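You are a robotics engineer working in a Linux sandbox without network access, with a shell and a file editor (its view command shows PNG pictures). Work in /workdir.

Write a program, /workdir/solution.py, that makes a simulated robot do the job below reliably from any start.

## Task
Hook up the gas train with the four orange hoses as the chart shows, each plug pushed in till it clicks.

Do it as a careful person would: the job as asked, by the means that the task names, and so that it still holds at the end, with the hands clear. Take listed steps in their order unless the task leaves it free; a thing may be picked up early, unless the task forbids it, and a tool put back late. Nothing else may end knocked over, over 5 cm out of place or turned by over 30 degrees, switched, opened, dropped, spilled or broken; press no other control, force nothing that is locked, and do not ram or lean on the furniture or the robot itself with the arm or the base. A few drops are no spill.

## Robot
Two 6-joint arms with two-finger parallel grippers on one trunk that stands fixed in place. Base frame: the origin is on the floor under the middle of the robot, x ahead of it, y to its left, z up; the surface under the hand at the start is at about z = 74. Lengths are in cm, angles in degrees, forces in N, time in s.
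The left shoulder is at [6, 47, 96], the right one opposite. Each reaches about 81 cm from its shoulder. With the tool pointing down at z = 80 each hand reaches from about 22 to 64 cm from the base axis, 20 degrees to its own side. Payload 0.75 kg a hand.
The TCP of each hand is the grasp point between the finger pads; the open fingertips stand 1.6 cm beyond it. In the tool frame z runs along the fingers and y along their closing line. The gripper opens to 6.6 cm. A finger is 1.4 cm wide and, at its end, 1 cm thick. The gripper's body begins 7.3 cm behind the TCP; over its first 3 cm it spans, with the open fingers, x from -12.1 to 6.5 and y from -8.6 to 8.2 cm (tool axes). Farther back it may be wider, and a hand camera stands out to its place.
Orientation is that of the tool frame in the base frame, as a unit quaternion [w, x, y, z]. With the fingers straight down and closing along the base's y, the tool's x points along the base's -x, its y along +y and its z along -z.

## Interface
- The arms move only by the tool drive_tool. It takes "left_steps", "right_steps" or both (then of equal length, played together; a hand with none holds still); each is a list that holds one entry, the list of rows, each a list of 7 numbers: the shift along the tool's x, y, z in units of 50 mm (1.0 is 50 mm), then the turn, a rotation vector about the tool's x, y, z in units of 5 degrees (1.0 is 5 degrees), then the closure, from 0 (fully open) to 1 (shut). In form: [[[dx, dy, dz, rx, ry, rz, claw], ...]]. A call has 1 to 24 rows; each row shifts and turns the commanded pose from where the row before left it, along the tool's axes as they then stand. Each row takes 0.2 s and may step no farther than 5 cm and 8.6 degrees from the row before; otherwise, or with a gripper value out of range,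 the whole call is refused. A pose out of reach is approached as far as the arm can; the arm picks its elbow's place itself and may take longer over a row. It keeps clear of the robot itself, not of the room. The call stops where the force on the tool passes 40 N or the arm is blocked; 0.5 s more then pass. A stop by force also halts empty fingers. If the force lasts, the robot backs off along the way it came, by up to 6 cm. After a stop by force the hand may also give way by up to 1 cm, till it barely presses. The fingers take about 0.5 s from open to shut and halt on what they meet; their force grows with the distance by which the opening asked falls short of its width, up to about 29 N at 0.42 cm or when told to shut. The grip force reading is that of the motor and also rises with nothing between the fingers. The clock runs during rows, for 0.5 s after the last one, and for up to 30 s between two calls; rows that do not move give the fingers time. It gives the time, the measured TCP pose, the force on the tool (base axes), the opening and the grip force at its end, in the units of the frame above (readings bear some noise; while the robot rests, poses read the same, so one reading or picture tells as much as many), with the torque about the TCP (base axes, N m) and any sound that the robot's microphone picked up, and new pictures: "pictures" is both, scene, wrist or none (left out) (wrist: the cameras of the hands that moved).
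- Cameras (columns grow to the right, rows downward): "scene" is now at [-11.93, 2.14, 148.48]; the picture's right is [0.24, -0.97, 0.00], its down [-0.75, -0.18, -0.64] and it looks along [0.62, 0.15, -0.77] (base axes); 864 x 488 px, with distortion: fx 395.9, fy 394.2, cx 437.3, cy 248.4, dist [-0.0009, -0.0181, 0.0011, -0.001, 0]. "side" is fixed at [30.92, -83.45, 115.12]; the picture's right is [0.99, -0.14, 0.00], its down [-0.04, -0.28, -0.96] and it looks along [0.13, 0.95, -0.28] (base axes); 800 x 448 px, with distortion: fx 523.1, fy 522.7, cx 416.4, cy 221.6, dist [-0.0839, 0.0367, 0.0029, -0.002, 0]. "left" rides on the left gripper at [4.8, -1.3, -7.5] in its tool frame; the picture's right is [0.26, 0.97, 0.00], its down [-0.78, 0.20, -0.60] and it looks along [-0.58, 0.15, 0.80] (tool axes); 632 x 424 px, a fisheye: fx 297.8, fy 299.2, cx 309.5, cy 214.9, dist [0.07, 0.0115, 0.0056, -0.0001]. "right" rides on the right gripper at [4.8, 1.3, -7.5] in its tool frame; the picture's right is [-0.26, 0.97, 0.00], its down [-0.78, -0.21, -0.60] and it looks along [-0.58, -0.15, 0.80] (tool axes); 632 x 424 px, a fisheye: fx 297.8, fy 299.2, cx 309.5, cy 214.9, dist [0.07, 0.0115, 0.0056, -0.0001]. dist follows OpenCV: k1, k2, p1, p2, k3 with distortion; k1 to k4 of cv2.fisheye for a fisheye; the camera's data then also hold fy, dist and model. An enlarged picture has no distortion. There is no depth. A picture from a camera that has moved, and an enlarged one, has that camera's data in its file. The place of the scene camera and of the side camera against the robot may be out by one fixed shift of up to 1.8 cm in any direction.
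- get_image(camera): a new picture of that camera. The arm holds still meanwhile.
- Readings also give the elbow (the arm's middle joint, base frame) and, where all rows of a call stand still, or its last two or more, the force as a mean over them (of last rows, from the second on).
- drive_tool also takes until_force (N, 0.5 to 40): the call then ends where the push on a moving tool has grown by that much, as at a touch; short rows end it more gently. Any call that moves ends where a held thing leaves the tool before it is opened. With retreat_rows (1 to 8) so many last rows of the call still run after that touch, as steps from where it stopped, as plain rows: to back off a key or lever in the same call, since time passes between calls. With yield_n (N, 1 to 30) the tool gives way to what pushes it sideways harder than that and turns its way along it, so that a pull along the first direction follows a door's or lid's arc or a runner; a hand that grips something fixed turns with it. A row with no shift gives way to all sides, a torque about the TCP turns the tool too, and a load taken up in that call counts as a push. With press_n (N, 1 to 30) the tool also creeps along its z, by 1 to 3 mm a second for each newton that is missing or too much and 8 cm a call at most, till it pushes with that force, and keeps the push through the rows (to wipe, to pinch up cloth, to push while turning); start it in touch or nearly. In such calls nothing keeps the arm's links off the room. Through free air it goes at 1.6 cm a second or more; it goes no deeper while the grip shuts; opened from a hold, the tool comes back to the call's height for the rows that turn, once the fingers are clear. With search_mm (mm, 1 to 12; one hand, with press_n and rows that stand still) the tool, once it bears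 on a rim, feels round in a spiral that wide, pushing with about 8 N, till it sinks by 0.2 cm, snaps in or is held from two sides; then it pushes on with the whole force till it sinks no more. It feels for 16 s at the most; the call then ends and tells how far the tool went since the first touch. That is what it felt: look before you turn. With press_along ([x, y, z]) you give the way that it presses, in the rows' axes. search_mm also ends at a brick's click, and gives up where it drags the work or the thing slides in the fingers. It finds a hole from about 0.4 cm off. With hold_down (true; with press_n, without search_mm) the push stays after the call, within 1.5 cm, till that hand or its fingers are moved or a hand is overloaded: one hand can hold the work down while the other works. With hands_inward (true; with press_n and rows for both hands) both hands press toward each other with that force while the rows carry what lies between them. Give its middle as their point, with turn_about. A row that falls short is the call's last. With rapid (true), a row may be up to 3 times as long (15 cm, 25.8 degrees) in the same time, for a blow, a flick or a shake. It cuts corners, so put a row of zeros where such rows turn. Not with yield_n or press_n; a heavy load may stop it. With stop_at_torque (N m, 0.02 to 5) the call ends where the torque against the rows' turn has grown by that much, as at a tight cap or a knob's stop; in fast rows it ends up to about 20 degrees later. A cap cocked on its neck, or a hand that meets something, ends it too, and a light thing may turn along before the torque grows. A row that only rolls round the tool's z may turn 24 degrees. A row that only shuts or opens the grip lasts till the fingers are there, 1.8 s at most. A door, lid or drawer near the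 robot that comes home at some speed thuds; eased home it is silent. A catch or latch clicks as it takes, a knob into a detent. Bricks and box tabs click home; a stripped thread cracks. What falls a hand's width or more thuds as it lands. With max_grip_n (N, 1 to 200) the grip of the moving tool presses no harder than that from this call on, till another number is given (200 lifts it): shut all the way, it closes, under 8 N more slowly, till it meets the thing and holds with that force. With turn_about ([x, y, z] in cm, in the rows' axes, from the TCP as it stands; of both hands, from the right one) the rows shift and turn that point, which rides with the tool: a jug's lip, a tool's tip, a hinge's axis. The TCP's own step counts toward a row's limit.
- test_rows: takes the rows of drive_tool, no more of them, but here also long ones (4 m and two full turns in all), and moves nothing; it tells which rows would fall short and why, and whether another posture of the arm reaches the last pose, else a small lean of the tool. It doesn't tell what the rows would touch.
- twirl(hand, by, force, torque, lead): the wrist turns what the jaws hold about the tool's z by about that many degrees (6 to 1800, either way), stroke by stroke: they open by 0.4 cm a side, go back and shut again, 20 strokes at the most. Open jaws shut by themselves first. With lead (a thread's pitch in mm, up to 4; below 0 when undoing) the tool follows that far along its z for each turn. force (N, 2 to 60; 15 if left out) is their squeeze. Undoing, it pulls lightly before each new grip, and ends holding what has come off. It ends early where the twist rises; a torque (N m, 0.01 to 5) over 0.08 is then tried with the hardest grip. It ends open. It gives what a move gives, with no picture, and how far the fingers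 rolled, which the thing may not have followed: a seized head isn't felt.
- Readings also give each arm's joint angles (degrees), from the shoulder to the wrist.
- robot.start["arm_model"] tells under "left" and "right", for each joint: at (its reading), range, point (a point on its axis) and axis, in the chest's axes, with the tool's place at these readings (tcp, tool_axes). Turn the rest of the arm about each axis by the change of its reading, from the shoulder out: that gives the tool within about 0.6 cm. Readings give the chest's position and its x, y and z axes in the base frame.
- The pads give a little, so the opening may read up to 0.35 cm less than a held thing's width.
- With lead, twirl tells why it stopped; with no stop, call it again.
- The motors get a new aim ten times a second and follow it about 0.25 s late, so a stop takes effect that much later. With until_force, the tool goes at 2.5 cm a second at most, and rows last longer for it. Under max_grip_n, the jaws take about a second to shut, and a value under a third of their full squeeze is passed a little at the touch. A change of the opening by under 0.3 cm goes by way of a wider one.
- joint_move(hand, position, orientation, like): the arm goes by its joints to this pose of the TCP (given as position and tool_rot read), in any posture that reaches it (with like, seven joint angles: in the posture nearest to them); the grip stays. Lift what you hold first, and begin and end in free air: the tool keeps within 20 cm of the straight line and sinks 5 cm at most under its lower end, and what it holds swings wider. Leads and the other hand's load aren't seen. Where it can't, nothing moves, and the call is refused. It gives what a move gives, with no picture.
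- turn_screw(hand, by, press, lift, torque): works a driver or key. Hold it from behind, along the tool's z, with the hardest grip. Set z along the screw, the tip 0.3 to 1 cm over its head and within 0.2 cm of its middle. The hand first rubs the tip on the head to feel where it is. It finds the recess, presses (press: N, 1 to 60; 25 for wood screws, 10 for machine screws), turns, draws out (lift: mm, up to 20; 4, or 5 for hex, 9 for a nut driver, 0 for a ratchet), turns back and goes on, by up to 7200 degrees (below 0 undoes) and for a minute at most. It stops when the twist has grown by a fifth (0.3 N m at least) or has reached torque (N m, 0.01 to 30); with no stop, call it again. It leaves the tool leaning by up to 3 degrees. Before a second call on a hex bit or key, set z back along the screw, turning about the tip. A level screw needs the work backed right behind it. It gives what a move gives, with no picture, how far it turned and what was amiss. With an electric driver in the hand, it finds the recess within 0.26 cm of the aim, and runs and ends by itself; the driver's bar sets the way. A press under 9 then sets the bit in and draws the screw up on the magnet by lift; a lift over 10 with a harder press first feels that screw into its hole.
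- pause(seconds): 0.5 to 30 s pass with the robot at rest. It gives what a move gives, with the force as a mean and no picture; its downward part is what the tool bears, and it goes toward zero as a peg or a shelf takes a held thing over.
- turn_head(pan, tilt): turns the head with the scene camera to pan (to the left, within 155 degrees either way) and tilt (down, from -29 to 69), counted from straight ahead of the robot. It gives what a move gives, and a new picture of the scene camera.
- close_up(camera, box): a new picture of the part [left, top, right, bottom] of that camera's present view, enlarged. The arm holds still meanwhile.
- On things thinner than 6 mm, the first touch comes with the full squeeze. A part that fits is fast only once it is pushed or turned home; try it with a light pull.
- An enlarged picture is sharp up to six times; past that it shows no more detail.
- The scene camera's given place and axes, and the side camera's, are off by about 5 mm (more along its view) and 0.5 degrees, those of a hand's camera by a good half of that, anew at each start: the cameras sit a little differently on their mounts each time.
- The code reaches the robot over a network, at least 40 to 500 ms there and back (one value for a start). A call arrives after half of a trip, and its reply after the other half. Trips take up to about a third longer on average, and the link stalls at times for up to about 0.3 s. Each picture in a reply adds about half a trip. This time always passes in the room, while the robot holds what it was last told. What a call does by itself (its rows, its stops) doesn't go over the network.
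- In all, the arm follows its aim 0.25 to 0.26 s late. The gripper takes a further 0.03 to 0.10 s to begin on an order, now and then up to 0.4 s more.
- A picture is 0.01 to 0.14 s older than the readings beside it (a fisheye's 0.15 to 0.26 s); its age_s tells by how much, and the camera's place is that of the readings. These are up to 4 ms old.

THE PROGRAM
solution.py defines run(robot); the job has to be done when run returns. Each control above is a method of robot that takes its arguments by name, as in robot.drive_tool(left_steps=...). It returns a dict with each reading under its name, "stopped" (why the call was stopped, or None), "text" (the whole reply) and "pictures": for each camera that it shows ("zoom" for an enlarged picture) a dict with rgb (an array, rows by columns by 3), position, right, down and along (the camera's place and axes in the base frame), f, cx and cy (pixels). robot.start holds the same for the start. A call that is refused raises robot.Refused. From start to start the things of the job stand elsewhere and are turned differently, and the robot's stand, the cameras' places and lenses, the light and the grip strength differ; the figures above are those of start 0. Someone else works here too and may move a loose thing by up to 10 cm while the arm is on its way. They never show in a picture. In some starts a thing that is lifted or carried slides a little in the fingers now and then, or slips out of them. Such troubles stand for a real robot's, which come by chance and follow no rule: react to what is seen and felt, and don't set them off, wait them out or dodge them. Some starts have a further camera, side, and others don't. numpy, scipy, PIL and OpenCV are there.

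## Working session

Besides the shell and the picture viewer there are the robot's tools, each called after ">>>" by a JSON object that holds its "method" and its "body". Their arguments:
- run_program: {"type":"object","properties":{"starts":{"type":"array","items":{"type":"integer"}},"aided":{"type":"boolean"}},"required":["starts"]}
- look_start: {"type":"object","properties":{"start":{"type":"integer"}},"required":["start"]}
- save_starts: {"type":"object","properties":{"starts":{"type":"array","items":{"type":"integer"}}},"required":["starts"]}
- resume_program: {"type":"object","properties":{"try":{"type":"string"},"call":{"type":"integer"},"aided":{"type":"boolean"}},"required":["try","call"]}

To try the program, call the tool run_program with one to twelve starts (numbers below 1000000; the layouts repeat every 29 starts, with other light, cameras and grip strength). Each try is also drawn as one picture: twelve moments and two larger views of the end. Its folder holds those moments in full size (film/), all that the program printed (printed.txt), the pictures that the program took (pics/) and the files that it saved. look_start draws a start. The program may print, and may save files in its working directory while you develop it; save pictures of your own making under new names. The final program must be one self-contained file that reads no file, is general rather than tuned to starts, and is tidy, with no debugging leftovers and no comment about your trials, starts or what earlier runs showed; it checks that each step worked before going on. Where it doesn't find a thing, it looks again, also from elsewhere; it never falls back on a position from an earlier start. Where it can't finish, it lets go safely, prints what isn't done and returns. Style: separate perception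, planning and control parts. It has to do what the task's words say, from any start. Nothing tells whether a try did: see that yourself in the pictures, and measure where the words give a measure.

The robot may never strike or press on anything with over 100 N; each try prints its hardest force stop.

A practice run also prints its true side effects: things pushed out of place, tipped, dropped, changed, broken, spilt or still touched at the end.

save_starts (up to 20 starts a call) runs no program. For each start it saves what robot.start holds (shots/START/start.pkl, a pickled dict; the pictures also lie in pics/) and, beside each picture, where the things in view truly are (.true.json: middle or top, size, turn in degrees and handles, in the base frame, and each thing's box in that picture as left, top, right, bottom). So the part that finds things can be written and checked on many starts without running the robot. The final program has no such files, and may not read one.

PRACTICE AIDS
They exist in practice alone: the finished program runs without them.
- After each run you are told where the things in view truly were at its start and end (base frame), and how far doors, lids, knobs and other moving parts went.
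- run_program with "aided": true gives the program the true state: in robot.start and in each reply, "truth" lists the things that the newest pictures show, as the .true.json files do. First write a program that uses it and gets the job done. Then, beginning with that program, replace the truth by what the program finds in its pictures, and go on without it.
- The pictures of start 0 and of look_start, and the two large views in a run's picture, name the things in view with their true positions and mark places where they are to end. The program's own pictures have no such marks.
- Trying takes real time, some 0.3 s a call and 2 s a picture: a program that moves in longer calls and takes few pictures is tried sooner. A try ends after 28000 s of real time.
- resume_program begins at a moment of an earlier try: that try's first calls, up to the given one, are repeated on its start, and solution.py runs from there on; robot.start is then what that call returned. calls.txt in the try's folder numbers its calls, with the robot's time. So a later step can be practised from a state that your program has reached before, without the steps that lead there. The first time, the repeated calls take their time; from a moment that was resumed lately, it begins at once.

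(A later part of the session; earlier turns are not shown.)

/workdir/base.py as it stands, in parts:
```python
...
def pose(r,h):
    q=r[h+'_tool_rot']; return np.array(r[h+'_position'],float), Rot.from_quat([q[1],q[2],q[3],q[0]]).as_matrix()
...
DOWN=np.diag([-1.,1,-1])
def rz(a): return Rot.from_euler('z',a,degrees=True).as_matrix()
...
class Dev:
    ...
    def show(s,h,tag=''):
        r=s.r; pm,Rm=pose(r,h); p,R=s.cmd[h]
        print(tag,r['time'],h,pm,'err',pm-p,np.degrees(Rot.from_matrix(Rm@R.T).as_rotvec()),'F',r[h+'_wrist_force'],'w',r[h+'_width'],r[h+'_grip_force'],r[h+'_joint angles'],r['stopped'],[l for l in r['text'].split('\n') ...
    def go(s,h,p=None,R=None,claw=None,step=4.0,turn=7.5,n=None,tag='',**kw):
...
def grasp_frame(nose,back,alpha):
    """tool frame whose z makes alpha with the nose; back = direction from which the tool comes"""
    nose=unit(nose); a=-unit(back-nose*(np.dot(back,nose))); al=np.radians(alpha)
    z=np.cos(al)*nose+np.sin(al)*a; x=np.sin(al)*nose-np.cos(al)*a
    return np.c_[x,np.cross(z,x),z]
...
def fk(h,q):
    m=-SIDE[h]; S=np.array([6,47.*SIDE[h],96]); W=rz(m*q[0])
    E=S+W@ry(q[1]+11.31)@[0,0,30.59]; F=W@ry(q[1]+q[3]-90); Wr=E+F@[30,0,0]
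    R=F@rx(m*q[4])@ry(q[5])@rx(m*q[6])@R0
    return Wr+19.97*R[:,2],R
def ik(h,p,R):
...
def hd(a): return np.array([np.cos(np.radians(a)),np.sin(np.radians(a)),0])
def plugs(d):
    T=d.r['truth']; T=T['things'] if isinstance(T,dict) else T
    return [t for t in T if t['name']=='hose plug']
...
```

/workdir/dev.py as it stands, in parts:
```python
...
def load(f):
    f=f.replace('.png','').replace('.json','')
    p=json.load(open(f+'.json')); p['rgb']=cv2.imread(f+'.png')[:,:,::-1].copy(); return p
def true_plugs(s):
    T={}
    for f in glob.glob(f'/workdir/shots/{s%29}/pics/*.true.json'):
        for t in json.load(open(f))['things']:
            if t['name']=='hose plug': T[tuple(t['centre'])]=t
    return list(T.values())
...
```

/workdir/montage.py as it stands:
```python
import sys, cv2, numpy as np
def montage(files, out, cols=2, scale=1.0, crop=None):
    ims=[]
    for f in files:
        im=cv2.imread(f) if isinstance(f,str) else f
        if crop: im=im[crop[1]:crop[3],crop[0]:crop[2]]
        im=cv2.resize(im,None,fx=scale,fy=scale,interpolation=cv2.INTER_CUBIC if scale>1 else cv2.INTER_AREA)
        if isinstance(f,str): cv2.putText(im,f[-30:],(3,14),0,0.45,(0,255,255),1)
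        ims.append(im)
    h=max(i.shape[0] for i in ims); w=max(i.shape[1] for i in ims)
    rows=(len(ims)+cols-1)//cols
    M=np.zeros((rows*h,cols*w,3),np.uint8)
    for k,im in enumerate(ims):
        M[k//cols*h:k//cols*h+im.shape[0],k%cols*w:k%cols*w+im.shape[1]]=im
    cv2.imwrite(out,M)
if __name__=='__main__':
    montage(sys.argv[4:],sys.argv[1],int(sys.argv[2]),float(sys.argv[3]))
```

View /workdir/start0/pics/000_scene.png

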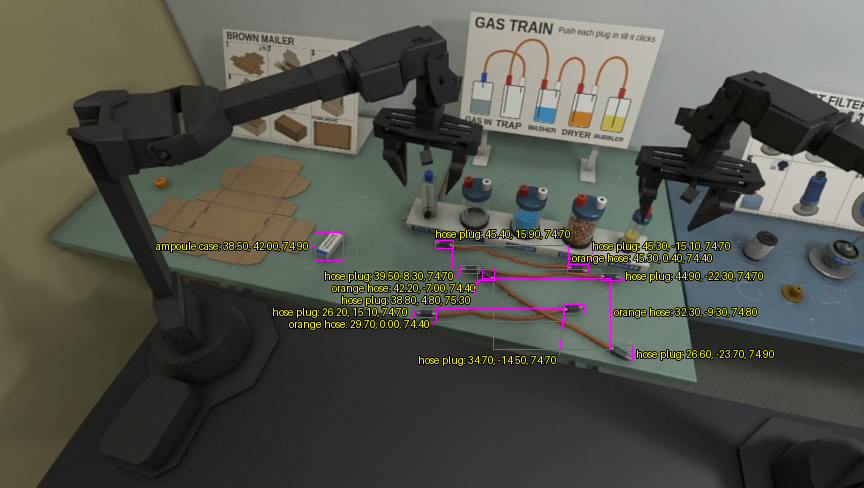

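```bash
cd /workdir; cat t_bench.py; cat start0/pics/000_right.json; ls runs/007_start0 runs/007_start0/pics; python3 -c "
import json
for t in json.load(open('shots/0/pics/000_scene.true.json'))['things']: print(t)
" | cut -c1-260
```

```text
from dev import *
ims=[]
for s in map(int,sys.argv[1:]):
    d=glob.glob(f'runs/00[789]_start{s}')[0]
    v=View(load(f'{d}/pics/003_zoom')); t=time.time()
    P=find_ports(v)
    m=BenchMap([v],P[:,0].min()-5); H=m.find_hoses(); t=time.time()-t
    T=np.array([t['centre'] for t in true_plugs(s)])
    E=np.array([p[0]-T[np.linalg.norm(T-p[0],axis=1).argmin()] for h in H for p in h.plugs])
    e=E.mean(0)
    col=v.rgb[:,380:480].mean((1,2)); g=col[:-3]-col[3:]; k=360+g[360:450].argmax()+1.5
    print(s,'G',P[0,:2]-e[:2],'n',[len(h.plugs) for h in H],'cov',np.array([h.covered for h in H]),'err',e[:2],E.std(0)[:2],'plate',v.on_level([430,k],83.3)[0].round(1),round(t,1))
    im=m.rgb[:,:,::-1].astype(np.uint8).copy()
    px=lambda p:np.round((p[...,1::-1]-m.ORIGIN[1::-1])/m.STEP).astype(np.int32)
    im=np.ascontiguousarray(im); 
    for h,c in zip(H,[(255,0,0),(255,255,0),(255,0,255),(0,0,0)]*3):
        cv2.polylines(im,[px(h.line)],False,c,1)
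        for p in h.plugs: cv2.arrowedLine(im,tuple(px(p[0])),tuple(px(p[0]+3*p[1])),c,2)
    im=np.ascontiguousarray(im[100:,200:-200][::-1,::-1])
    for h,c in zip(H,[(255,0,0),(255,255,0),(255,0,255),(0,0,0)]*3):
        q=px(h.plugs[0][0]); cv2.putText(im,'%.2f'%h.covered,(int(im.shape[1]-(q[0]-200)),int(im.shape[0]-(q[1]-100)-12)),0,0.8,c,2)
    ims.append(im)
montage(ims,'v/a.png',2,0.7)
{"position": [31.27, -19.99, 110.67], "right": [0.253, 0.9673, -0.0192], "down": [0.7844, -0.1935, 0.5892], "along": [0.5663, -0.1641, -0.8077], "f": 297.8, "cx": 309.5, "cy": 214.9, "fy": 299.2, "dist": [0.07, 0.0115, 0.0056, -0.0001], "model": "fisheye", "age_s": 0.195}runs/007_start0:
calls.txt
film
film.png
pics
printed.txt
solution.py

runs/007_start0/pics:
000_left.json
000_left.png
000_right.json
000_right.png
000_scene.json
000_scene.png
000_side.json
000_side.png
002_scene.json
002_scene.png
003_zoom.json
003_zoom.png
004_zoom.json
004_zoom.png
005_zoom.json
005_zoom.png
{'name': 'orange hose', 'centre': [45.3, 0.4, 74.4], 'corners': [[45.3, -13.1, 74.7], [45.3, -13.1, 74.7], [45.4, 13.9, 74.7], [45.4, 13.9, 74.7]], 'top_z': 74.7, 'box': [452, 245, 568, 269]}
{'name': 'hose plug', 'centre': [45.4, 15.9, 74.7], 'size': [1.7, 1.5, 4.4], 'yaw': 180.0, 'tilt': 90, 'foot_top_z': [74.0, 75.5], 'box': [435, 240, 453, 248]}
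{'name': 'hose plug', 'centre': [45.3, -15.1, 74.7], 'size': [1.7, 1.5, 4.4], 'yaw': 180.0, 'tilt': 90, 'foot_top_z': [74.0, 75.5], 'box': [567, 264, 588, 273]}
{'name': 'orange hose', 'centre': [42.2, -7.0, 74.4], 'corners': [[39.9, 6.3, 74.7], [44.5, -20.3, 74.7], [44.5, -20.3, 74.7], [39.9, 6.3, 74.7]], 'top_z': 74.7, 'box': [482, 269, 601, 278]}
{'name': 'hose plug', 'centre': [39.5, 8.3, 74.7], 'size': [1.7, 1.5, 4.4], 'yaw': -170.0, 'tilt': 90, 'foot_top_z': [74.0, 75.5], 'box': [460, 265, 479, 273]}
{'name': 'hose plug', 'centre': [44.9, -22.3, 74.7], 'size': [1.7, 1.5, 4.4], 'yaw': -170.0, 'tilt': 90, 'foot_top_z': [74.0, 75.5], 'box': [601, 273, 621, 280]}
{'name': 'orange hose', 'centre': [29.7, 0.0, 74.4], 'corners': [[26.5, 13.2, 74.7], [34.0, -12.7, 74.7], [34.0, -12.7, 74.7], [26.5, 13.2, 74.7]], 'top_z': 74.7, 'box': [436, 308, 564, 321]}
{'name': 'hose plug', 'centre': [26.2, 15.1, 74.7], 'size': [1.7, 1.5, 4.4], 'yaw': -170.0, 'tilt': 90, 'foot_top_z': [74.0, 75.5], 'box': [414, 309, 436, 317]}
{'name': 'hose plug', 'centre': [34.7, -14.5, 74.7], 'size': [1.7, 1.5, 4.4], 'yaw': -157.0, 'tilt': 90, 'foot_top_z': [74.0, 75.5], 'box': [563, 304, 584, 313]}
{'name': 'orange hose', 'centre': [32.3, -9.3, 74.8], 'corners': [[27.3, -21.8, 74.9], [27.3, -21.8, 74.9], [37.9, 3.0, 75.1], [37.9, 3.0, 75.1]], 'top_z': 75.1, 'box': [493, 278, 610, 349]}
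{'name': 'hose plug', 'centre': [38.8, 4.8, 75.3], 'size': [1.7, 1.5, 4.4], 'yaw': 158.0, 'tilt': 95, 'foot_top_z': [74.0, 76.6], 'box': [477, 267, 494, 280]}
{'name': 'hose plug', 'centre': [26.6, -23.7, 74.9], 'size': [1.7, 1.5, 4.4], 'yaw': 159.0, 'tilt': 89, 'foot_top_z': [73.7, 76.0], 'box': [609, 345, 632, 361]}
{'name': 'ampoule case', 'centre': [38.5, 42.0, 74.9], 'size': [7.0, 3.0, 1.8], 'yaw': -10.0, 'tilt': 0, 'foot_top_z': [74.0, 75.8], 'box': [315, 232, 343, 260]}
```

```bash
cd /workdir; ls -la --time-style=full-iso runs/007_start*/calls.txt runs/007_start*/solution.py runs/007_start*/pics/003_zoom.png | awk '{print $7,$9}' | sort | head -40; cat runs/007_start0/calls.txt; grep -h -o "\[['\"].*commanded.*" runs/*/printed.txt | cut -c1-420 | sort | uniq -c | sort -rn | head -8
```

```text
00:00:00.000000000 runs/007_start0/calls.txt
00:00:00.000000000 runs/007_start0/pics/003_zoom.png
00:00:00.000000000 runs/007_start1/calls.txt
00:00:00.000000000 runs/007_start1/pics/003_zoom.png
00:00:00.000000000 runs/007_start10/calls.txt
00:00:00.000000000 runs/007_start10/pics/003_zoom.png
00:00:00.000000000 runs/007_start11/calls.txt
00:00:00.000000000 runs/007_start11/pics/003_zoom.png
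00:00:00.000000000 runs/007_start2/calls.txt
00:00:00.000000000 runs/007_start2/pics/003_zoom.png
00:00:00.000000000 runs/007_start3/calls.txt
00:00:00.000000000 runs/007_start3/pics/003_zoom.png
00:00:00.000000000 runs/007_start4/calls.txt
00:00:00.000000000 runs/007_start4/pics/003_zoom.png
00:00:00.000000000 runs/007_start5/calls.txt
00:00:00.000000000 runs/007_start5/pics/003_zoom.png
00:00:00.000000000 runs/007_start6/calls.txt
00:00:00.000000000 runs/007_start6/pics/003_zoom.png
00:00:00.000000000 runs/007_start7/calls.txt
00:00:00.000000000 runs/007_start7/pics/003_zoom.png
00:00:00.000000000 runs/007_start8/calls.txt
00:00:00.000000000 runs/007_start8/pics/003_zoom.png
00:00:00.000000000 runs/007_start9/calls.txt
00:00:00.000000000 runs/007_start9/pics/003_zoom.png
10:58:40.358651859 runs/007_start9/solution.py
10:58:41.150342283 runs/007_start0/solution.py
10:58:41.288517055 runs/007_start6/solution.py
10:58:41.472333538 runs/007_start5/solution.py
10:59:16.001752529 runs/007_start11/solution.py
10:59:16.428112568 runs/007_start10/solution.py
10:59:16.899211528 runs/007_start1/solution.py
10:59:17.219268188 runs/007_start7/solution.py
10:59:47.624037193 runs/007_start4/solution.py
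10:59:48.563386677 runs/007_start8/solution.py
10:59:48.944857870 runs/007_start2/solution.py
10:59:49.065165602 runs/007_start3/solution.py
1 3.1 s drive_tool
2 4.3 s turn_head
3 4.4 s close_up
4 4.5 s close_up
5 4.6 s close_up
      1 ['the right tool went since the first touch: [-0.36, -0.03, -1.21]', 'stopped in row 2 (right hand): it sank and bears again, or is held from two sides; the commanded pose is now the measured one']
      1 ["stopped in row 5 (right hand): the force on the tool changed by as much as was asked; the commanded pose now lies on the row's line, as far along as the tool got"]
```

```bash
cd /workdir; cat runs/013_start6/solution.py | tail -45; tail -25 runs/013_start6/printed.txt | cut -c1-300
```

```text
    a5,a6,a7=Rot.from_matrix(M).as_euler('XYX',degrees=True)
    wrap=lambda x:(x+180)%360-180
    return [np.array([m*q1,q2,0,q4,m*a5,a6,m*a7]),np.array([m*q1,q2,0,q4,m*wrap(a5+180),-a6,m*wrap(a7+180)])]
def hd(a): return np.array([np.cos(np.radians(a)),np.sin(np.radians(a)),0])
def plugs(d):
    T=d.r['truth']; T=T['things'] if isinstance(T,dict) else T
    return [t for t in T if t['name']=='hose plug']
def held(d,h,pr=True):
    p,_=pose(d.r,h); t=min(plugs(d),key=lambda t:np.linalg.norm(np.array(t['centre'])-p))
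    if pr: print('   plug',t['centre'],t['yaw'],t['tilt'])
    return np.array(t['centre']),t
def jac(h,q):
    p0,R0_=fk(h,q); J=[]
    for i in range(7):
        d=np.zeros(7); d[i]=1e-3; p,R=fk(h,q+d)
        J.append(np.r_[(p-p0)/100,Rot.from_matrix(R@R0_.T).as_rotvec()]/np.radians(1e-3))
    return np.array(J).T
def near_ik(h,p,R,q):
    S=ik(h,p,R); return min(S,key=lambda s:np.abs(s-q).sum())
def jgo(d,h,qs,**kw):
    p0,R0=d.cmd[h]; rows=[]
    for q in qs:
        p,R=fk(h,q); rows+=rows_to(p0,R0,p,R,d.claw[h],n=1); p0,R0=p,R
    d.r=d.robot.drive_tool(**{h+'_steps':[rows]},**kw); d.cmd[h]=(p0,R0)
    return d.r
def run(robot):
    d=Dev(robot); h='right'
    R=grasp_frame([0,0,-1.],-hd(5),60)
    d.cmd[h]=(np.array([51.2,-12.4,95.0]),R); d.claw[h]=1
    q=near_ik(h,*d.cmd[h],np.array(d.r[h+'_joint angles']))
    B=[0,1,3]; goal=np.array([52.52,-12.0,92.5]); c=np.array([52,-12,93.7])
    b=np.array([1.0,-2.2,0,1.6,0,0,0])
    for i in range(6):
        J=jac(h,q)[:3][:,B]; q=q.copy(); q[B]+=np.degrees(np.linalg.solve(J,(goal-c)/100))
        jgo(d,h,[q+b*[0,1,0,0,0,0,0],q+b,q+b,q+b*[.5,1,0,.5,0,0,0],q+b*[0,1,0,0,0,0,0],q+b*[0,.6,0,0,0,0,0],q+b*[0,.3,0,0,0,0,0],q],pictures='wrist'); d.show(h); c,_=held(d,h)
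        if i>1 and np.linalg.norm((c-goal)[:2])<0.06: break
    robot.close_up(camera='right',box=[200,0,380,180])
    for i in range(4):
        q=q+[0,.3,0,0,0,0,0]; jgo(d,h,[q],pictures='wrist'); d.show(h); held(d,h)
    robot.close_up(camera='right',box=[200,0,380,180])
    K=np.array([6,6,6,6,1,1.5,1]); dq=jac(h,q)[:3].T@[0,0,-3.]/K; dq[2]=0; print(dq)
    for i in range(9):
        q=q+dq; jgo(d,h,[q],pictures='wrist'); d.show(h); held(d,h)
        if 'click' in d.r['text']: break
    robot.close_up(camera='right',box=[200,0,380,180])
 57.3 right [ 51.76 -12.61  93.57] err [-0.14 -0.28 -0.13] [-0.55  0.01 -0.41] F [-2.8, -4.2, 1.3] w 1.56 33.0 [49.4, 26.7, 0.0, 96.3, -80.5, 38.8, 104.5] None []
   plug [52.5, -12.1, 92.0] 95.0 4
 58.4 right [ 51.8  -12.59  93.51] err [-0.09 -0.25  0.1 ] [-0.48 -0.29 -0.37] F [-2.4, -3.4, 1.8] w 1.56 33.3 [49.4, 26.8, 0.0, 96.3, -80.9, 38.8, 104.6] None []
   plug [52.5, -12.1, 91.9] 95.0 4
 59.5 right [ 51.87 -12.55  93.38] err [-0.01 -0.2   0.27] [-0.21 -0.39 -0.21] F [-1.8, -2.4, 2.5] w 1.56 32.8 [49.3, 27.1, 0.0, 96.1, -80.8, 38.7, 104.5] None []
   plug [52.6, -12.0, 91.8] 96.0 3
[ 0.    0.28  0.    0.19  0.31 -0.09  0.  ]
 61.1 right [ 51.86 -12.54  93.24] err [ 0.09 -0.12  0.58] [ 0.02 -0.65 -0.06] F [-4.0, -2.8, 4.0] w 1.56 32.5 [49.3, 27.2, 0.0, 96.1, -80.7, 38.5, 104.5] None []
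   plug [52.6, -12.0, 91.6] 96.0 3
 62.2 right [ 51.87 -12.57  93.03] err [ 0.21 -0.08  0.83] [ 0.17 -1.18 -0.22] F [-3.0, -2.1, 7.0] w 1.56 32.8 [49.3, 27.4, 0.0, 96.1, -80.9, 38.5, 105.0] None []
   plug [52.6, -12.0, 91.4] 96.0 3
 63.3 right [ 51.87 -12.55  92.99] err [0.32 0.01 1.24] [ 0.1  -1.71  0.02] F [-0.5, -0.1, 8.0] w 1.56 33.0 [49.3, 27.5, 0.0, 96.1, -80.8, 38.5, 104.6] None []
   plug [52.6, -12.0, 91.4] 96.0 3
 64.5 right [ 51.89 -12.54  92.88] err [0.45 0.1  1.58] [ 0.34 -1.97 -0.08] F [-2.1, -2.1, 9.7] w 1.56 32.9 [49.3, 27.6, 0.0, 96.0, -80.6, 38.6, 104.7] None []
   plug [52.6, -12.0, 91.3] 96.0 3
 65.6 right [ 51.89 -12.55  92.86] err [0.56 0.16 2.01] [ 0.54 -2.5  -0.08] F [0.8, -0.3, 11.3] w 1.56 33.1 [49.3, 27.7, 0.0, 95.9, -80.4, 38.6, 104.7] None []
   plug [52.6, -12.0, 91.2] 96.0 3
 66.7 right [ 51.9  -12.54  92.81] err [0.69 0.25 2.41] [ 0.88 -2.86 -0.13] F [1.5, 0.2, 11.9] w 1.56 33.5 [49.2, 27.7, 0.0, 95.9, -80.4, 38.6, 104.9] None []
   plug [52.6, -12.0, 91.2] 96.0 3
 67.8 right [ 51.89 -12.57  92.5 ] err [0.8  0.31 2.54] [ 1.11 -2.96  0.03] F [4.5, 1.9, 10.8] w 1.56 33.0 [49.1, 27.9, 0.0, 95.9, -80.1, 38.2, 104.9] None ['heard: snap']
   plug [52.6, -12.0, 90.8] 96.0 4
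 68.9 right [ 51.9  -12.57  92.48] err [0.94 0.39 2.97] [ 1.35 -3.48  0.19] F [3.3, 2.8, 15.1] w 1.56 33.7 [49.1, 27.9, 0.0, 96.0, -80.1, 38.2, 104.9] None []
   plug [52.6, -12.0, 90.8] 96.0 4
 70.0 right [ 51.89 -12.57  92.47] err [1.05 0.48 3.4 ] [ 1.39 -3.9   0.25] F [4.1, 2.8, 16.8] w 1.56 33.1 [49.1, 27.9, 0.0, 96.0, -80.1, 38.2, 104.8] None []
   plug [52.6, -12.0, 90.8] 96.0 3
```

```bash
cd /workdir; python3 - <<'E'
from dev import *
for s in range(29):
    P=np.array([t['centre'] for t in true_plugs(s)]); 
    T=json.load(open(f'shots/{s}/pics/000_scene.true.json'))['things']
    a=[t['centre'] for t in T if 'amp' in t['name']]
    L=P[np.argsort(P[:,1])]
    print(s,len(P),'R',' '.join('%.0f,%.0f'%(p[0],p[1]) for p in L[:len(P)//2]),'| L',' '.join('%.0f,%.0f'%(p[0],p[1]) for p in L[len(P)//2:]),'|',a, set(t['name'] for t in T)-{'hose plug','orange hose','ampoule case'})
E
```

```text
0 8 R 27,-24 45,-22 45,-15 35,-14 | L 39,5 40,8 26,15 45,16 | [[38.5, 42.0, 74.9]] set()
1 8 R 43,-22 28,-20 43,-10 34,-9 | L 42,7 35,8 43,21 37,22 | [] set()
2 8 R 40,-36 30,-30 33,-27 27,-18 | L 29,-7 26,1 37,4 31,12 | [[33.5, 37.0, 74.9]] set()
3 8 R 39,-12 35,-10 28,-10 43,-4 | L 39,19 33,21 29,21 45,27 | [[38.5, 47.0, 74.9]] set()
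4 8 R 32,-18 39,-17 42,-8 44,-5 | L 32,13 41,14 38,22 45,26 | [] set()
5 8 R 35,-35 36,-28 40,-17 31,-15 | L 25,-6 35,3 38,14 24,15 | [[33.5, 37.0, 74.9]] set()
6 8 R 28,-30 36,-26 42,-22 44,-8 | L 28,1 35,5 39,9 40,23 | [[38.5, 42.0, 74.9]] set()
7 8 R 40,-18 29,-14 38,-8 45,-7 | L 22,7 35,16 37,23 43,24 | [[38.5, 47.0, 74.9]] set()
8 8 R 33,-22 45,-22 42,-14 42,-9 | L 30,9 41,9 40,16 45,22 | [[38.5, 42.0, 74.9]] set()
9 8 R 26,-15 32,-13 34,-7 37,1 | L 27,16 31,18 35,24 38,32 | [] set()
10 8 R 23,-8 38,-7 36,-1 39,2 | L 24,23 36,24 34,30 40,33 | [] set()
11 8 R 42,-16 28,-12 45,-8 36,-5 | L 40,14 33,19 45,23 36,26 | [[38.5, 47.0, 74.9]] set()
12 8 R 18,-20 28,-17 24,-12 35,-7 | L 22,11 32,13 24,19 31,24 | [[28.5, 42.0, 74.9]] set()
13 8 R 34,-22 36,-12 40,-11 45,-3 | L 27,8 31,19 41,20 42,28 | [[38.5, 47.0, 74.9]] set()
14 8 R 37,-36 44,-20 38,-19 39,-9 | L 30,-6 43,11 38,12 42,22 | [[38.5, 37.0, 74.9]] set()
15 8 R 38,-22 31,-10 46,-3 40,-2 | L 39,9 35,20 45,28 41,29 | [] set()
16 8 R 23,-21 29,-17 38,-4 33,-3 | L 23,10 31,14 41,27 34,27 | [[33.5, 47.0, 74.9]] set()
17 8 R 32,-19 37,-13 26,-9 38,-3 | L 24,11 35,18 28,22 40,28 | [[33.5, 47.0, 74.9]] set()
18 8 R 40,-27 28,-23 40,-5 45,-4 | L 36,4 29,8 33,26 44,26 | [[38.5, 47.0, 74.9]] set()
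19 8 R 33,-31 30,-16 37,-15 39,-8 | L 25,-1 23,15 34,16 39,22 | [] set()
20 8 R 27,-25 39,-14 32,-3 42,-3 | L 25,6 36,17 40,28 32,28 | [[33.5, 47.0, 74.9]] set()
21 8 R 26,-25 33,-22 40,-12 37,-11 | L 27,6 31,8 39,19 34,20 | [] set()
22 8 R 34,-23 35,-11 36,-3 43,-2 | L 32,8 33,20 38,28 45,28 | [[38.5, 47.0, 74.9]] set()
23 8 R 44,-5 32,2 46,6 38,6 | L 33,23 28,30 30,34 42,36 | [] set()
24 8 R 40,-35 38,-25 42,-24 44,-14 | L 28,-7 35,6 39,7 40,17 | [[38.5, 37.0, 74.9]] set()
25 8 R 26,-11 38,-3 28,-0 40,3 | L 28,20 36,28 32,30 39,34 | [] set()
26 8 R 42,-26 36,-25 46,-11 43,-5 | L 35,4 30,5 40,20 44,26 | [[38.5, 47.0, 74.9]] set()
27 8 R 29,-16 44,-5 37,-2 46,7 | L 30,15 35,25 36,29 42,37 | [[38.5, 57.0, 74.9]] set()
28 8 R 45,-20 36,-19 32,-12 45,-3 | L 40,11 35,12 29,19 40,28 | [[38.5, 47.0, 74.9]] {'brown mailer right inner wall'}
```

```bash
cd /workdir; python3 - <<'E'
from base import *
import pickle
for s in range(0,29,4):
    r=pickle.load(open(f'shots/{s}/start.pkl','rb'))
    print(s,r['chest position'],[ (fk(h,np.array(r[h+'_joint angles']))[0]-pose(r,h)[0]) for h in ('left','right')])
print([k for k in r])
import json
print([ (t['centre'],t['yaw']) for t in json.load(open('shots/6/pics/000_scene.true.json'))['things'] if t['name']=='hose plug'])
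for hh in (0,20,40):
  print(hh,ik('right',np.array([38,-8,93.]),grasp_frame([0,0,-1.],-hd(hh),60)))
print(ik('left',np.array([35.2,-1,76.]),rz(-90)@DOWN), ik('left',np.array([31,2,111.]),rz(-60)@DOWN))
E
cat base.py > solution.py; cat >> solution.py <<'E'
def quat(R):
    x,y,z,w=Rot.from_matrix(R).as_quat(); return [float(w),float(x),float(y),float(z)]
def jmove(d,h,p,R,like):
    t=d.r['time']; d.r=d.robot.joint_move(hand=h,position=[float(x) for x in p],orientation=quat(R),like=[float(x) for x in like]); d.cmd[h]=(np.array(p,float),R); d.show(h,'jm %.1f'%(d.r['time']-t))
def allp(d):
    print('   plugs',[(t['centre'],t['yaw'],t['tilt']) for t in plugs(d) if t['centre'][2]>75.6])
def run(robot):
    d=Dev(robot); X='left'; Y='right'
    R=grasp_frame([0,0,-1.],-hd(20),60); p=np.array([33,-30,100.])
    jmove(d,Y,p,R,ik(Y,p,R)[1])
    R=rz(-88)@DOWN; p=np.array([35.0,2,88.])
    jmove(d,X,p,R,ik(X,p,R)[0])
    d.r=robot.turn_head(pan=0,tilt=52)
    d.go(X,[35.0,3,83],claw=0.5,pictures='wrist')
    d.go(X,[35.2,-1,78.5],pictures='wrist')
    robot.close_up(camera='scene',box=[330,160,570,380])
    d.go(X,[35.2,-1,76.5],step=1)
    d.go(X,[35.2,-1,75.8],step=0.5)
    d.go(X,[35.2,-1,75.2],step=0.5)
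    d.go(X,[35.2,-1,74.7],step=0.5,pictures='wrist')
    d.go(X,claw=1,n=3,pictures='wrist')
    d.go(X,[35.2,-1,80],step=1.5,pictures='both'); allp(d)
    d.go(X,[35.2,-5,90],step=1.5,pictures='both'); allp(d)
    d.go(X,[32,2,111],rz(-60)@DOWN,step=1.5,pictures='both'); allp(d)
    for i in range(3):
        d.go(X,n=1,pictures='scene'); allp(d)
E
```

```text
0 [0.0, -0.01, 96.0] [array([ 0.05, -0.03,  0.  ]), array([-0.03,  0.05, -0.02])]
4 [0.01, 0.01, 96.01] [array([ 0.04, -0.04, -0.01]), array([-0.05,  0.03, -0.  ])]
8 [0.02, 0.0, 96.02] [array([ 0.  , -0.04, -0.  ]), array([ 0.03,  0.05, -0.05])]
12 [-0.01, 0.01, 95.99] [array([ 0.01, -0.01, -0.01]), array([ 0.01,  0.05, -0.01])]
16 [0.0, -0.0, 96.01] [array([ 0.07, -0.03,  0.01]), array([ 0.05,  0.01, -0.07])]
20 [0.01, -0.01, 96.01] [array([ 0.02, -0.05,  0.02]), array([ 0.01, -0.01, -0.02])]
24 [0.0, 0.02, 96.0] [array([ 0.03, -0.05, -0.05]), array([0.02, 0.06, 0.03])]
28 [-0.01, -0.01, 96.0] [array([ 0.01, -0.04,  0.03]), array([0.04, 0.03, 0.01])]
['stopped', 'text', 'time', 'left_position', 'left_tool_rot', 'left_wrist_force', 'left_torque', 'left_width', 'left_grip_force', 'left_joint angles', 'left_elbow', 'right_position', 'right_tool_rot', 'right_wrist_force', 'right_torque', 'right_width', 'right_grip_force', 'right_joint angles', 'right_elbow', 'chest position', 'chest axes', 'head pan, tilt', 'pictures', 'arm_model']
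[([39.7, 23.2, 74.7], -173.0), ([43.7, -7.6, 74.7], -173.0), ([38.6, 8.6, 74.7], -174.0), ([41.9, -22.3, 74.7], -174.0), ([34.9, 5.1, 74.7], -178.0), ([36.0, -25.9, 74.7], -178.0), ([27.7, 0.8, 74.7], -178.0), ([28.5, -30.2, 74.7], -178.0)]
0 [array([ 69.34,  23.97,   0.  , 102.86, -75.01,  57.02, 116.78]), array([ 69.34,  23.97,   0.  , 102.86, 104.99, -57.02, -63.22])]
20 [array([ 64.55,  16.61,   0.  , 115.32, -93.81,  37.51, 121.  ]), array([ 64.55,  16.61,   0.  , 115.32,  86.19, -37.51, -59.  ])]
40 [array([  56.08,   12.26,    0.  ,  122.31, -133.52,   19.32,  143.38]), array([ 56.08,  12.26,   0.  , 122.31,  46.48, -19.32, -36.62])]
[array([ 58.69,  56.96,   0.  ,  55.28,   0.  ,  67.76, -31.31]), array([ 58.69,  56.96,   0.  ,  55.28, 180.  , -67.76, 148.69])] []
```

>>> {"method": "run_program", "body": {"starts": [6], "aided": true}}

```text
start 6: the program ran to its end; ended at 28 s after 17 calls; force stops 0; side effects: gt hose2 is still touched; picture: runs/021_start6/film.png
truly, at the start (base frame, cm): orange hose middle [41.7, 7.8, 74.4]; hose plug middle [39.7, 23.2, 74.7], turned -173.0 degrees; hose plug middle [43.7, -7.6, 74.7], turned -173.0 degrees; orange hose middle [40.2, -6.9, 74.4]; hose plug middle [38.6, 8.6, 74.7], turned -174.0 degrees; hose plug middle [41.9, -22.3, 74.7], turned -174.0 degrees; orange hose middle [35.5, -10.4, 74.4]; hose plug middle [34.9, 5.1, 74.7], turned -178.0 degrees; hose plug middle [36.0, -25.9, 74.7], turned -178.0 degrees; orange hose middle [28.1, -14.7, 74.4]; hose plug middle [27.7, 0.8, 74.7], turned -178.0 degrees; hose plug middle [28.5, -30.2, 74.7], turned -178.0 degrees; ampoule case middle [38.5, 42.0, 74.9], turned -10.0 degrees
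truly, at the end (base frame, cm): orange hose middle [41.7, 7.8, 74.4]; hose plug middle [39.7, 23.2, 74.7], turned -173.0 degrees; hose plug middle [43.7, -7.6, 74.7], turned -173.0 degrees; orange hose middle [40.2, -6.9, 74.4]; hose plug middle [38.6, 8.6, 74.7], turned -174.0 degrees; hose plug middle [41.9, -22.3, 74.7], turned -174.0 degrees; orange hose middle [34.3, -4.6, 94.6]; hose plug middle [30.4, 6.1, 102.9], turned 72.0 degrees; hose plug middle [36.1, -10.5, 80.9], turned 98.0 degrees; orange hose middle [28.1, -14.7, 74.4]; hose plug middle [27.7, 0.8, 74.7], turned -178.0 degrees; hose plug middle [28.5, -30.2, 74.7], turned -178.0 degrees; pressure plate middle [50.0, -61.0, 75.1], turned -90.0 degrees; new cartridge middle [60.0, -55.0, 77.0], turned -90.0 degrees
err [-0.4   0.55 -1.2 ] [ 1.28  0.83 -0.22] F [-6.0, 8.6, 0.9] w 3.3 0.0 [58.8, 55.5, 0.0, 55.7, 0.0, 70.4, -29.5] None []
 10.9 left [34.9  -0.67 75.9 ] err [-0.3   0.33 -0.6 ] [ 0.96  0.67 -0.22] F [-1.8, 2.7, 6.4] w 3.28 0.5 [58.8, 57.1, 0.0, 55.2, 0.0, 68.9, -29.5] None []
 12.1 left [34.91 -0.67 75.9 ] err [-0.29  0.33  0.1 ] [ 0.96  0.67 -0.22] F [-4.2, 7.4, 13.3] w 3.33 2.0 [58.7, 57.1, 0.0, 55.2, 0.0, 68.8, -29.5] None []
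 13.3 left [34.94 -0.68 75.88] err [-0.26  0.32  0.68] [ 0.88  0.58 -0.22] F [-3.7, 7.7, 18.4] w 3.35 2.6 [58.7, 57.1, 0.0, 55.2, 0.0, 68.8, -29.6] None []
 14.3 left [34.97 -0.67 75.88] err [-0.23  0.33  1.18] [ 0.88  0.58 -0.38] F [-5.1, 10.8, 24.4] w 3.4 3.3 [58.7, 57.1, 0.0, 55.2, 0.1, 68.7, -29.8] None []
 16.0 left [33.86 -0.9  75.8 ] err [-1.34  0.1   1.1 ] [ 1.35  1.4  -1.51] F [-10.0, 12.3, 26.7] w 0.52 32.7 [59.6, 57.0, 0.0, 55.7, 0.5, 69.3, -30.1] None []
 17.7 left [34.44 -0.13 77.19] err [-0.76  0.87 -2.81] [ 2.48  1.75 -0.3 ] F [0.3, -0.3, -4.3] w 0.51 32.7 [58.8, 55.8, 0.0, 55.4, 0.2, 71.9, -29.6] None []
   plugs [([36.0, 5.6, 75.8], 162.0, 87)]
 20.4 left [35.14 -4.08 87.76] err [-0.06  0.92 -2.24] [1.36 0.92 0.03] F [-3.0, 5.0, 0.2] w 0.51 32.9 [60.3, 65.4, 0.0, 15.7, 0.1, 100.6, -27.7] None ['left hand out of reach, approached as far as the arm can: row 8 (row 8: the arm is stretched; short by 1.0 cm and 0.0 degrees)']
   plugs [([35.7, 1.7, 87.5], 119.0, 104)]
 23.9 left [ 32.5    0.71 102.88] err [ 0.5  -1.29 -8.12] [ 2.2   1.51 -7.16] F [-0.5, 0.8, -1.5] w 0.51 33.3 [60.2, 49.9, 0.0, 16.4, 0.1, 116.3, -7.0] None ['left hand out of reach, approached as far as the arm can: row 12 (row 12: the arm is stretched; short by 0.8 cm and 1.0 degrees)']
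   plugs [([30.4, 6.1, 102.7], 74.0, 105), ([35.9, -10.4, 80.5], 98.0, 13)]
 25.1 left [ 32.49   0.73 103.13] err [ 0.49 -1.27 -7.87] [ 1.93  1.27 -7.16] F [-2.0, 1.5, -2.1] w 0.51 32.9 [60.2, 49.9, 0.0, 15.9, 0.1, 116.6, -7.0] None []
   plugs [([30.3, 6.1, 102.9], 68.0, 105), ([36.6, -10.5, 80.9], 97.0, 15)]
 26.3 left [ 32.5    0.73 103.15] err [ 0.5  -1.27 -7.85] [ 1.77  1.23 -7.16] F [0.2, 0.9, -2.0] w 0.51 33.5 [60.2, 49.9, 0.0, 15.8, 0.1, 116.6, -7.0] None []
   plugs [([30.3, 6.1, 102.9], 71.0, 105), ([36.1, -9.9, 80.6], 98.0, 12)]
 27.4 left [ 32.51   0.73 103.18] err [ 0.51 -1.27 -7.82] [ 1.77  1.23 -7.16] F [-0.7, 1.0, -2.3] w 0.51 33.1 [60.2, 49.8, 0.0, 15.8, 0.1, 116.6, -7.0] None []
   plugs [([30.4, 6.1, 102.9], 73.0, 104), ([35.8, -9.9, 80.6], 98.0, 12)]
```

```bash
cd /workdir; head -6 runs/021_start6/printed.txt | cut -c1-330; ls runs/021_start6/pics | tr '\n' ' '; rm -f v/a.png; cd runs/021_start6/pics; python3 ../../../montage.py ../../../v/a.png 2 1.0 004_left.png 005_left.png 006_zoom.png 011_left.png 014_left.png 017_scene.png
```

```text
jm 3.2 3.2 right [ 32.92 -29.93  99.54] err [-0.08  0.07 -0.46] [0.14 0.59 0.09] F [2.2, 3.9, -0.2] w 6.62 0.1 [46.0, -31.2, 0.0, 151.3, 97.6, -22.2, -84.1] None []
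jm 2.0 5.2 left [34.84  2.61 87.05] err [-0.16  0.61 -0.95] [1.6  1.   0.59] F [-4.6, 7.3, -0.1] w 6.61 0.0 [57.0, 42.0, 0.0, 62.1, -0.1, 77.9, -30.5] None []
 7.9 left [34.77  2.92 82.38] err [-0.23 -0.08 -0.62] [ 0.72  0.58 -0.06] F [0.1, -2.3, 1.4] w 3.3 0.1 [56.9, 43.9, 0.0, 67.8, 0.0, 69.2, -31.2] None []
 9.2 left [34.8  -0.45 77.3 ] err [-0.4   0.55 -1.2 ] [ 1.28  0.83 -0.22] F [-6.0, 8.6, 0.9] w 3.3 0.0 [58.8, 55.5, 0.0, 55.7, 0.0, 70.4, -29.5] None []
 10.9 left [34.9  -0.67 75.9 ] err [-0.3   0.33 -0.6 ] [ 0.96  0.67 -0.22] F [-1.8, 2.7, 6.4] w 3.28 0.5 [58.8, 57.1, 0.0, 55.2, 0.0, 68.9, -29.5] None []
 12.1 left [34.91 -0.67 75.9 ] err [-0.29  0.33  0.1 ] [ 0.96  0.67 -0.22] F [-4.2, 7.4, 13.3] w 3.33 2.0 [58.7, 57.1, 0.0, 55.2, 0.0, 68.8, -29.5] None []
000_left.json 000_left.png 000_right.json 000_right.png 000_scene.json 000_scene.png 000_side.json 000_side.png 004_scene.json 004_scene.png 005_left.json 005_left.png 006_left.json 006_left.png 007_zoom.json 007_zoom.png 012_left.json 012_left.png 013_left.json 013_left.png 014_left.json 014_left.png 014_scene.json 014_scene.png 015_left.json 015_left.png 015_scene.json 015_scene.png 016_left.json 016_left.png 016_scene.json 016_scene.png 017_scene.json 017_scene.png 018_scene.json 018_scene.png 019_scene.json 019_scene.png [ WARN:0@0.034] global loadsave.cpp:275 findDecoder imread_('004_left.png'): can't open/read file: check file path/integrity
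Traceback (most recent call last):
  File "/workdir/runs/021_start6/pics/../../../montage.py", line 17, in <module>
    montage(sys.argv[4:],sys.argv[1],int(sys.argv[2]),float(sys.argv[3]))
    ~~~~~~~^^^^^^^^^^^^^^^^^^^^^^^^^^^^^^^^^^^^^^^^^^^^^^^^^^^^^^^^^^^^^^
  File "/workdir/runs/021_start6/pics/../../../montage.py", line 7, in montage
    im=cv2.resize(im,None,fx=scale,fy=scale,interpolation=cv2.INTER_CUBIC if scale>1 else cv2.INTER_AREA)
cv2.error: OpenCV(4.12.0) /io/opencv/modules/imgproc/src/resize.cpp:4208: error: (-215:Assertion failed) !ssize.empty() in function 'resize'
```

```bash
cd /workdir/runs/021_start6/pics; python3 ../../../montage.py ../../../v/a.png 2 1.0 005_left.png 006_left.png 007_zoom.png 012_left.png 013_left.png 019_scene.png && echo ok
```

```text
ok
```

View /workdir/v/a.png

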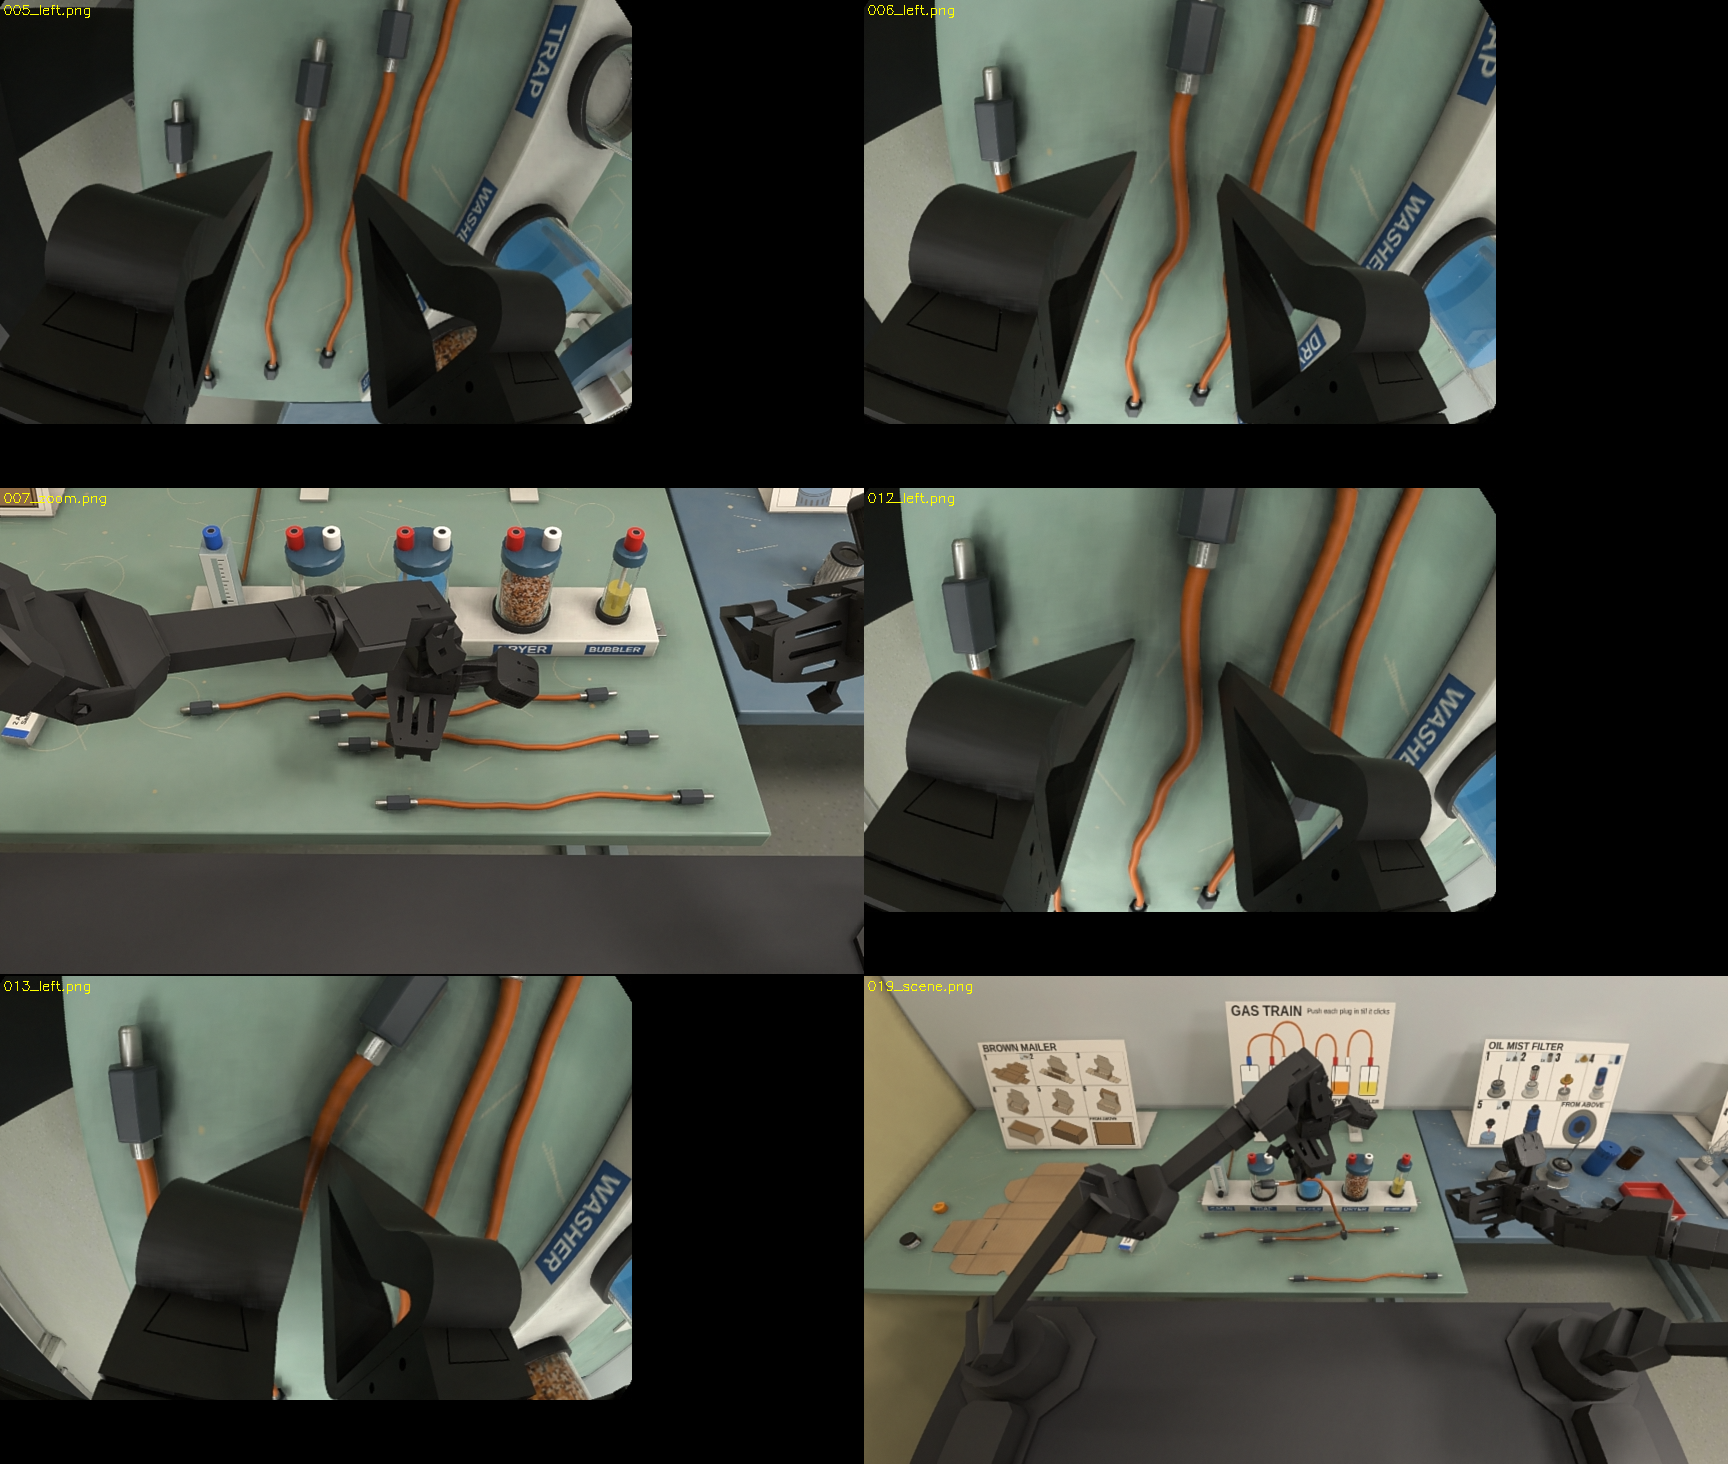

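```bash
cd /workdir; cat base.py > solution.py; cat >> solution.py <<'E'
def run(robot):
    d=Dev(robot); h='right'
    d.go('left',[30,45,106])
    d.go(h,[36,-38,98],rz(82)@DOWN,claw=0.7)
    d.go(h,n=3)
    robot.close_up(camera='side',box=[150,60,660,348])
    d.go(h,[36,-38,98],rz(-8)@DOWN,claw=0.7)
    d.go(h,n=3)
    robot.close_up(camera='side',box=[150,60,660,348])
E
```

```text
(no output)
```

>>> {"method": "run_program", "body": {"starts": [0], "aided": true}}

```text
start 0: the program ran to its end; ended at 11 s after 7 calls; force stops 0; side effects: none; picture: runs/022_start0/film.png
truly, at the start (base frame, cm): orange hose middle [45.3, 0.4, 74.4]; hose plug middle [45.4, 15.9, 74.7], turned 180.0 degrees; hose plug middle [45.3, -15.1, 74.7], turned 180.0 degrees; orange hose middle [42.2, -7.0, 74.4]; hose plug middle [39.5, 8.3, 74.7], turned -170.0 degrees; hose plug middle [44.9, -22.3, 74.7], turned -170.0 degrees; orange hose middle [29.7, 0.0, 74.4]; hose plug middle [26.2, 15.1, 74.7], turned -170.0 degrees; hose plug middle [34.7, -14.5, 74.7], turned -157.0 degrees; orange hose middle [32.3, -9.3, 74.8]; hose plug middle [38.8, 4.8, 75.3], turned 158.0 degrees; hose plug middle [26.6, -23.7, 74.9], turned 159.0 degrees; ampoule case middle [38.5, 42.0, 74.9], turned -10.0 degrees
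truly, at the end (base frame, cm): orange hose middle [45.3, 0.4, 74.4]; hose plug middle [45.4, 15.9, 74.7], turned 180.0 degrees; hose plug middle [45.3, -15.1, 74.7], turned 180.0 degrees; orange hose middle [42.2, -7.0, 74.4]; hose plug middle [39.5, 8.3, 74.7], turned -170.0 degrees; hose plug middle [44.9, -22.3, 74.7], turned -170.0 degrees; orange hose middle [29.7, 0.0, 74.4]; hose plug middle [26.2, 15.1, 74.7], turned -170.0 degrees; hose plug middle [34.7, -14.5, 74.7], turned -157.0 degrees; orange hose middle [32.3, -9.3, 74.8]; hose plug middle [38.8, 4.8, 75.3], turned 158.0 degrees; hose plug middle [26.6, -23.7, 74.9], turned 159.0 degrees; ampoule case middle [38.5, 42.0, 74.9], turned -10.0 degrees; brown mailer right inner wall middle [39.8, 51.3, 74.1], turned to 0.0 degrees (shut 90.0, open 0.0); brown mailer right wall top middle [39.8, 54.5, 74.1], turned to 0.0 degrees (shut 90.0, open 0.0); brown mailer right front ear middle [31.6, 58.6, 74.1], turned to -0.0 degrees (shut 90.0, open 0.0)
truly, parts that move: brown mailer right inner wall turns from 90 (shut) to 0 (open) degrees: 0 at the start, 0 to 0 on the way, 0 at the end; brown mailer right wall top turns from 90 (shut) to 0 (open) degrees: 0 at the start, 0 to 0 on the way, 0 at the end; brown mailer right front ear turns from 90 (shut) to 0 (open) degrees: -0 at the start, -0 to -0 on the way, -0 at the end
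 2.2 left [ 30.28  44.86 105.8 ] err [ 0.28 -0.14 -0.2 ] [-0.69  0.11  0.12] F [3.8, -0.7, 1.0] w 6.58 0.1 [5.1, -21.3, 0.0, 111.9, -0.1, 90.2, 5.1] None []
 5.0 right [ 36.09 -37.83  97.99] err [ 0.09  0.17 -0.01] [ 0.26  0.23 -0.44] F [4.7, 2.2, 0.5] w 1.99 0.2 [16.8, -6.1, 0.0, 112.6, 0.2, 73.6, -64.9] None []
 6.2 right [ 36.07 -37.83  97.98] err [ 0.07  0.17 -0.02] [ 0.33  0.14 -0.44] F [4.9, 2.6, -0.2] w 1.99 0.0 [16.8, -6.2, 0.0, 112.7, 0.3, 73.6, -64.9] None []
 9.2 right [ 36.06 -37.88  97.96] err [ 0.06  0.12 -0.04] [0.47 0.2  0.32] F [2.2, 0.8, 0.0] w 1.99 0.0 [16.6, -6.2, 0.0, 112.7, 0.5, 73.6, 24.1] None []
 10.4 right [ 36.03 -37.88  97.95] err [ 0.03  0.12 -0.05] [0.47 0.2  0.09] F [2.4, 0.6, 0.3] w 1.99 0.1 [16.6, -6.2, 0.0, 112.7, 0.5, 73.6, 24.2] None []
```

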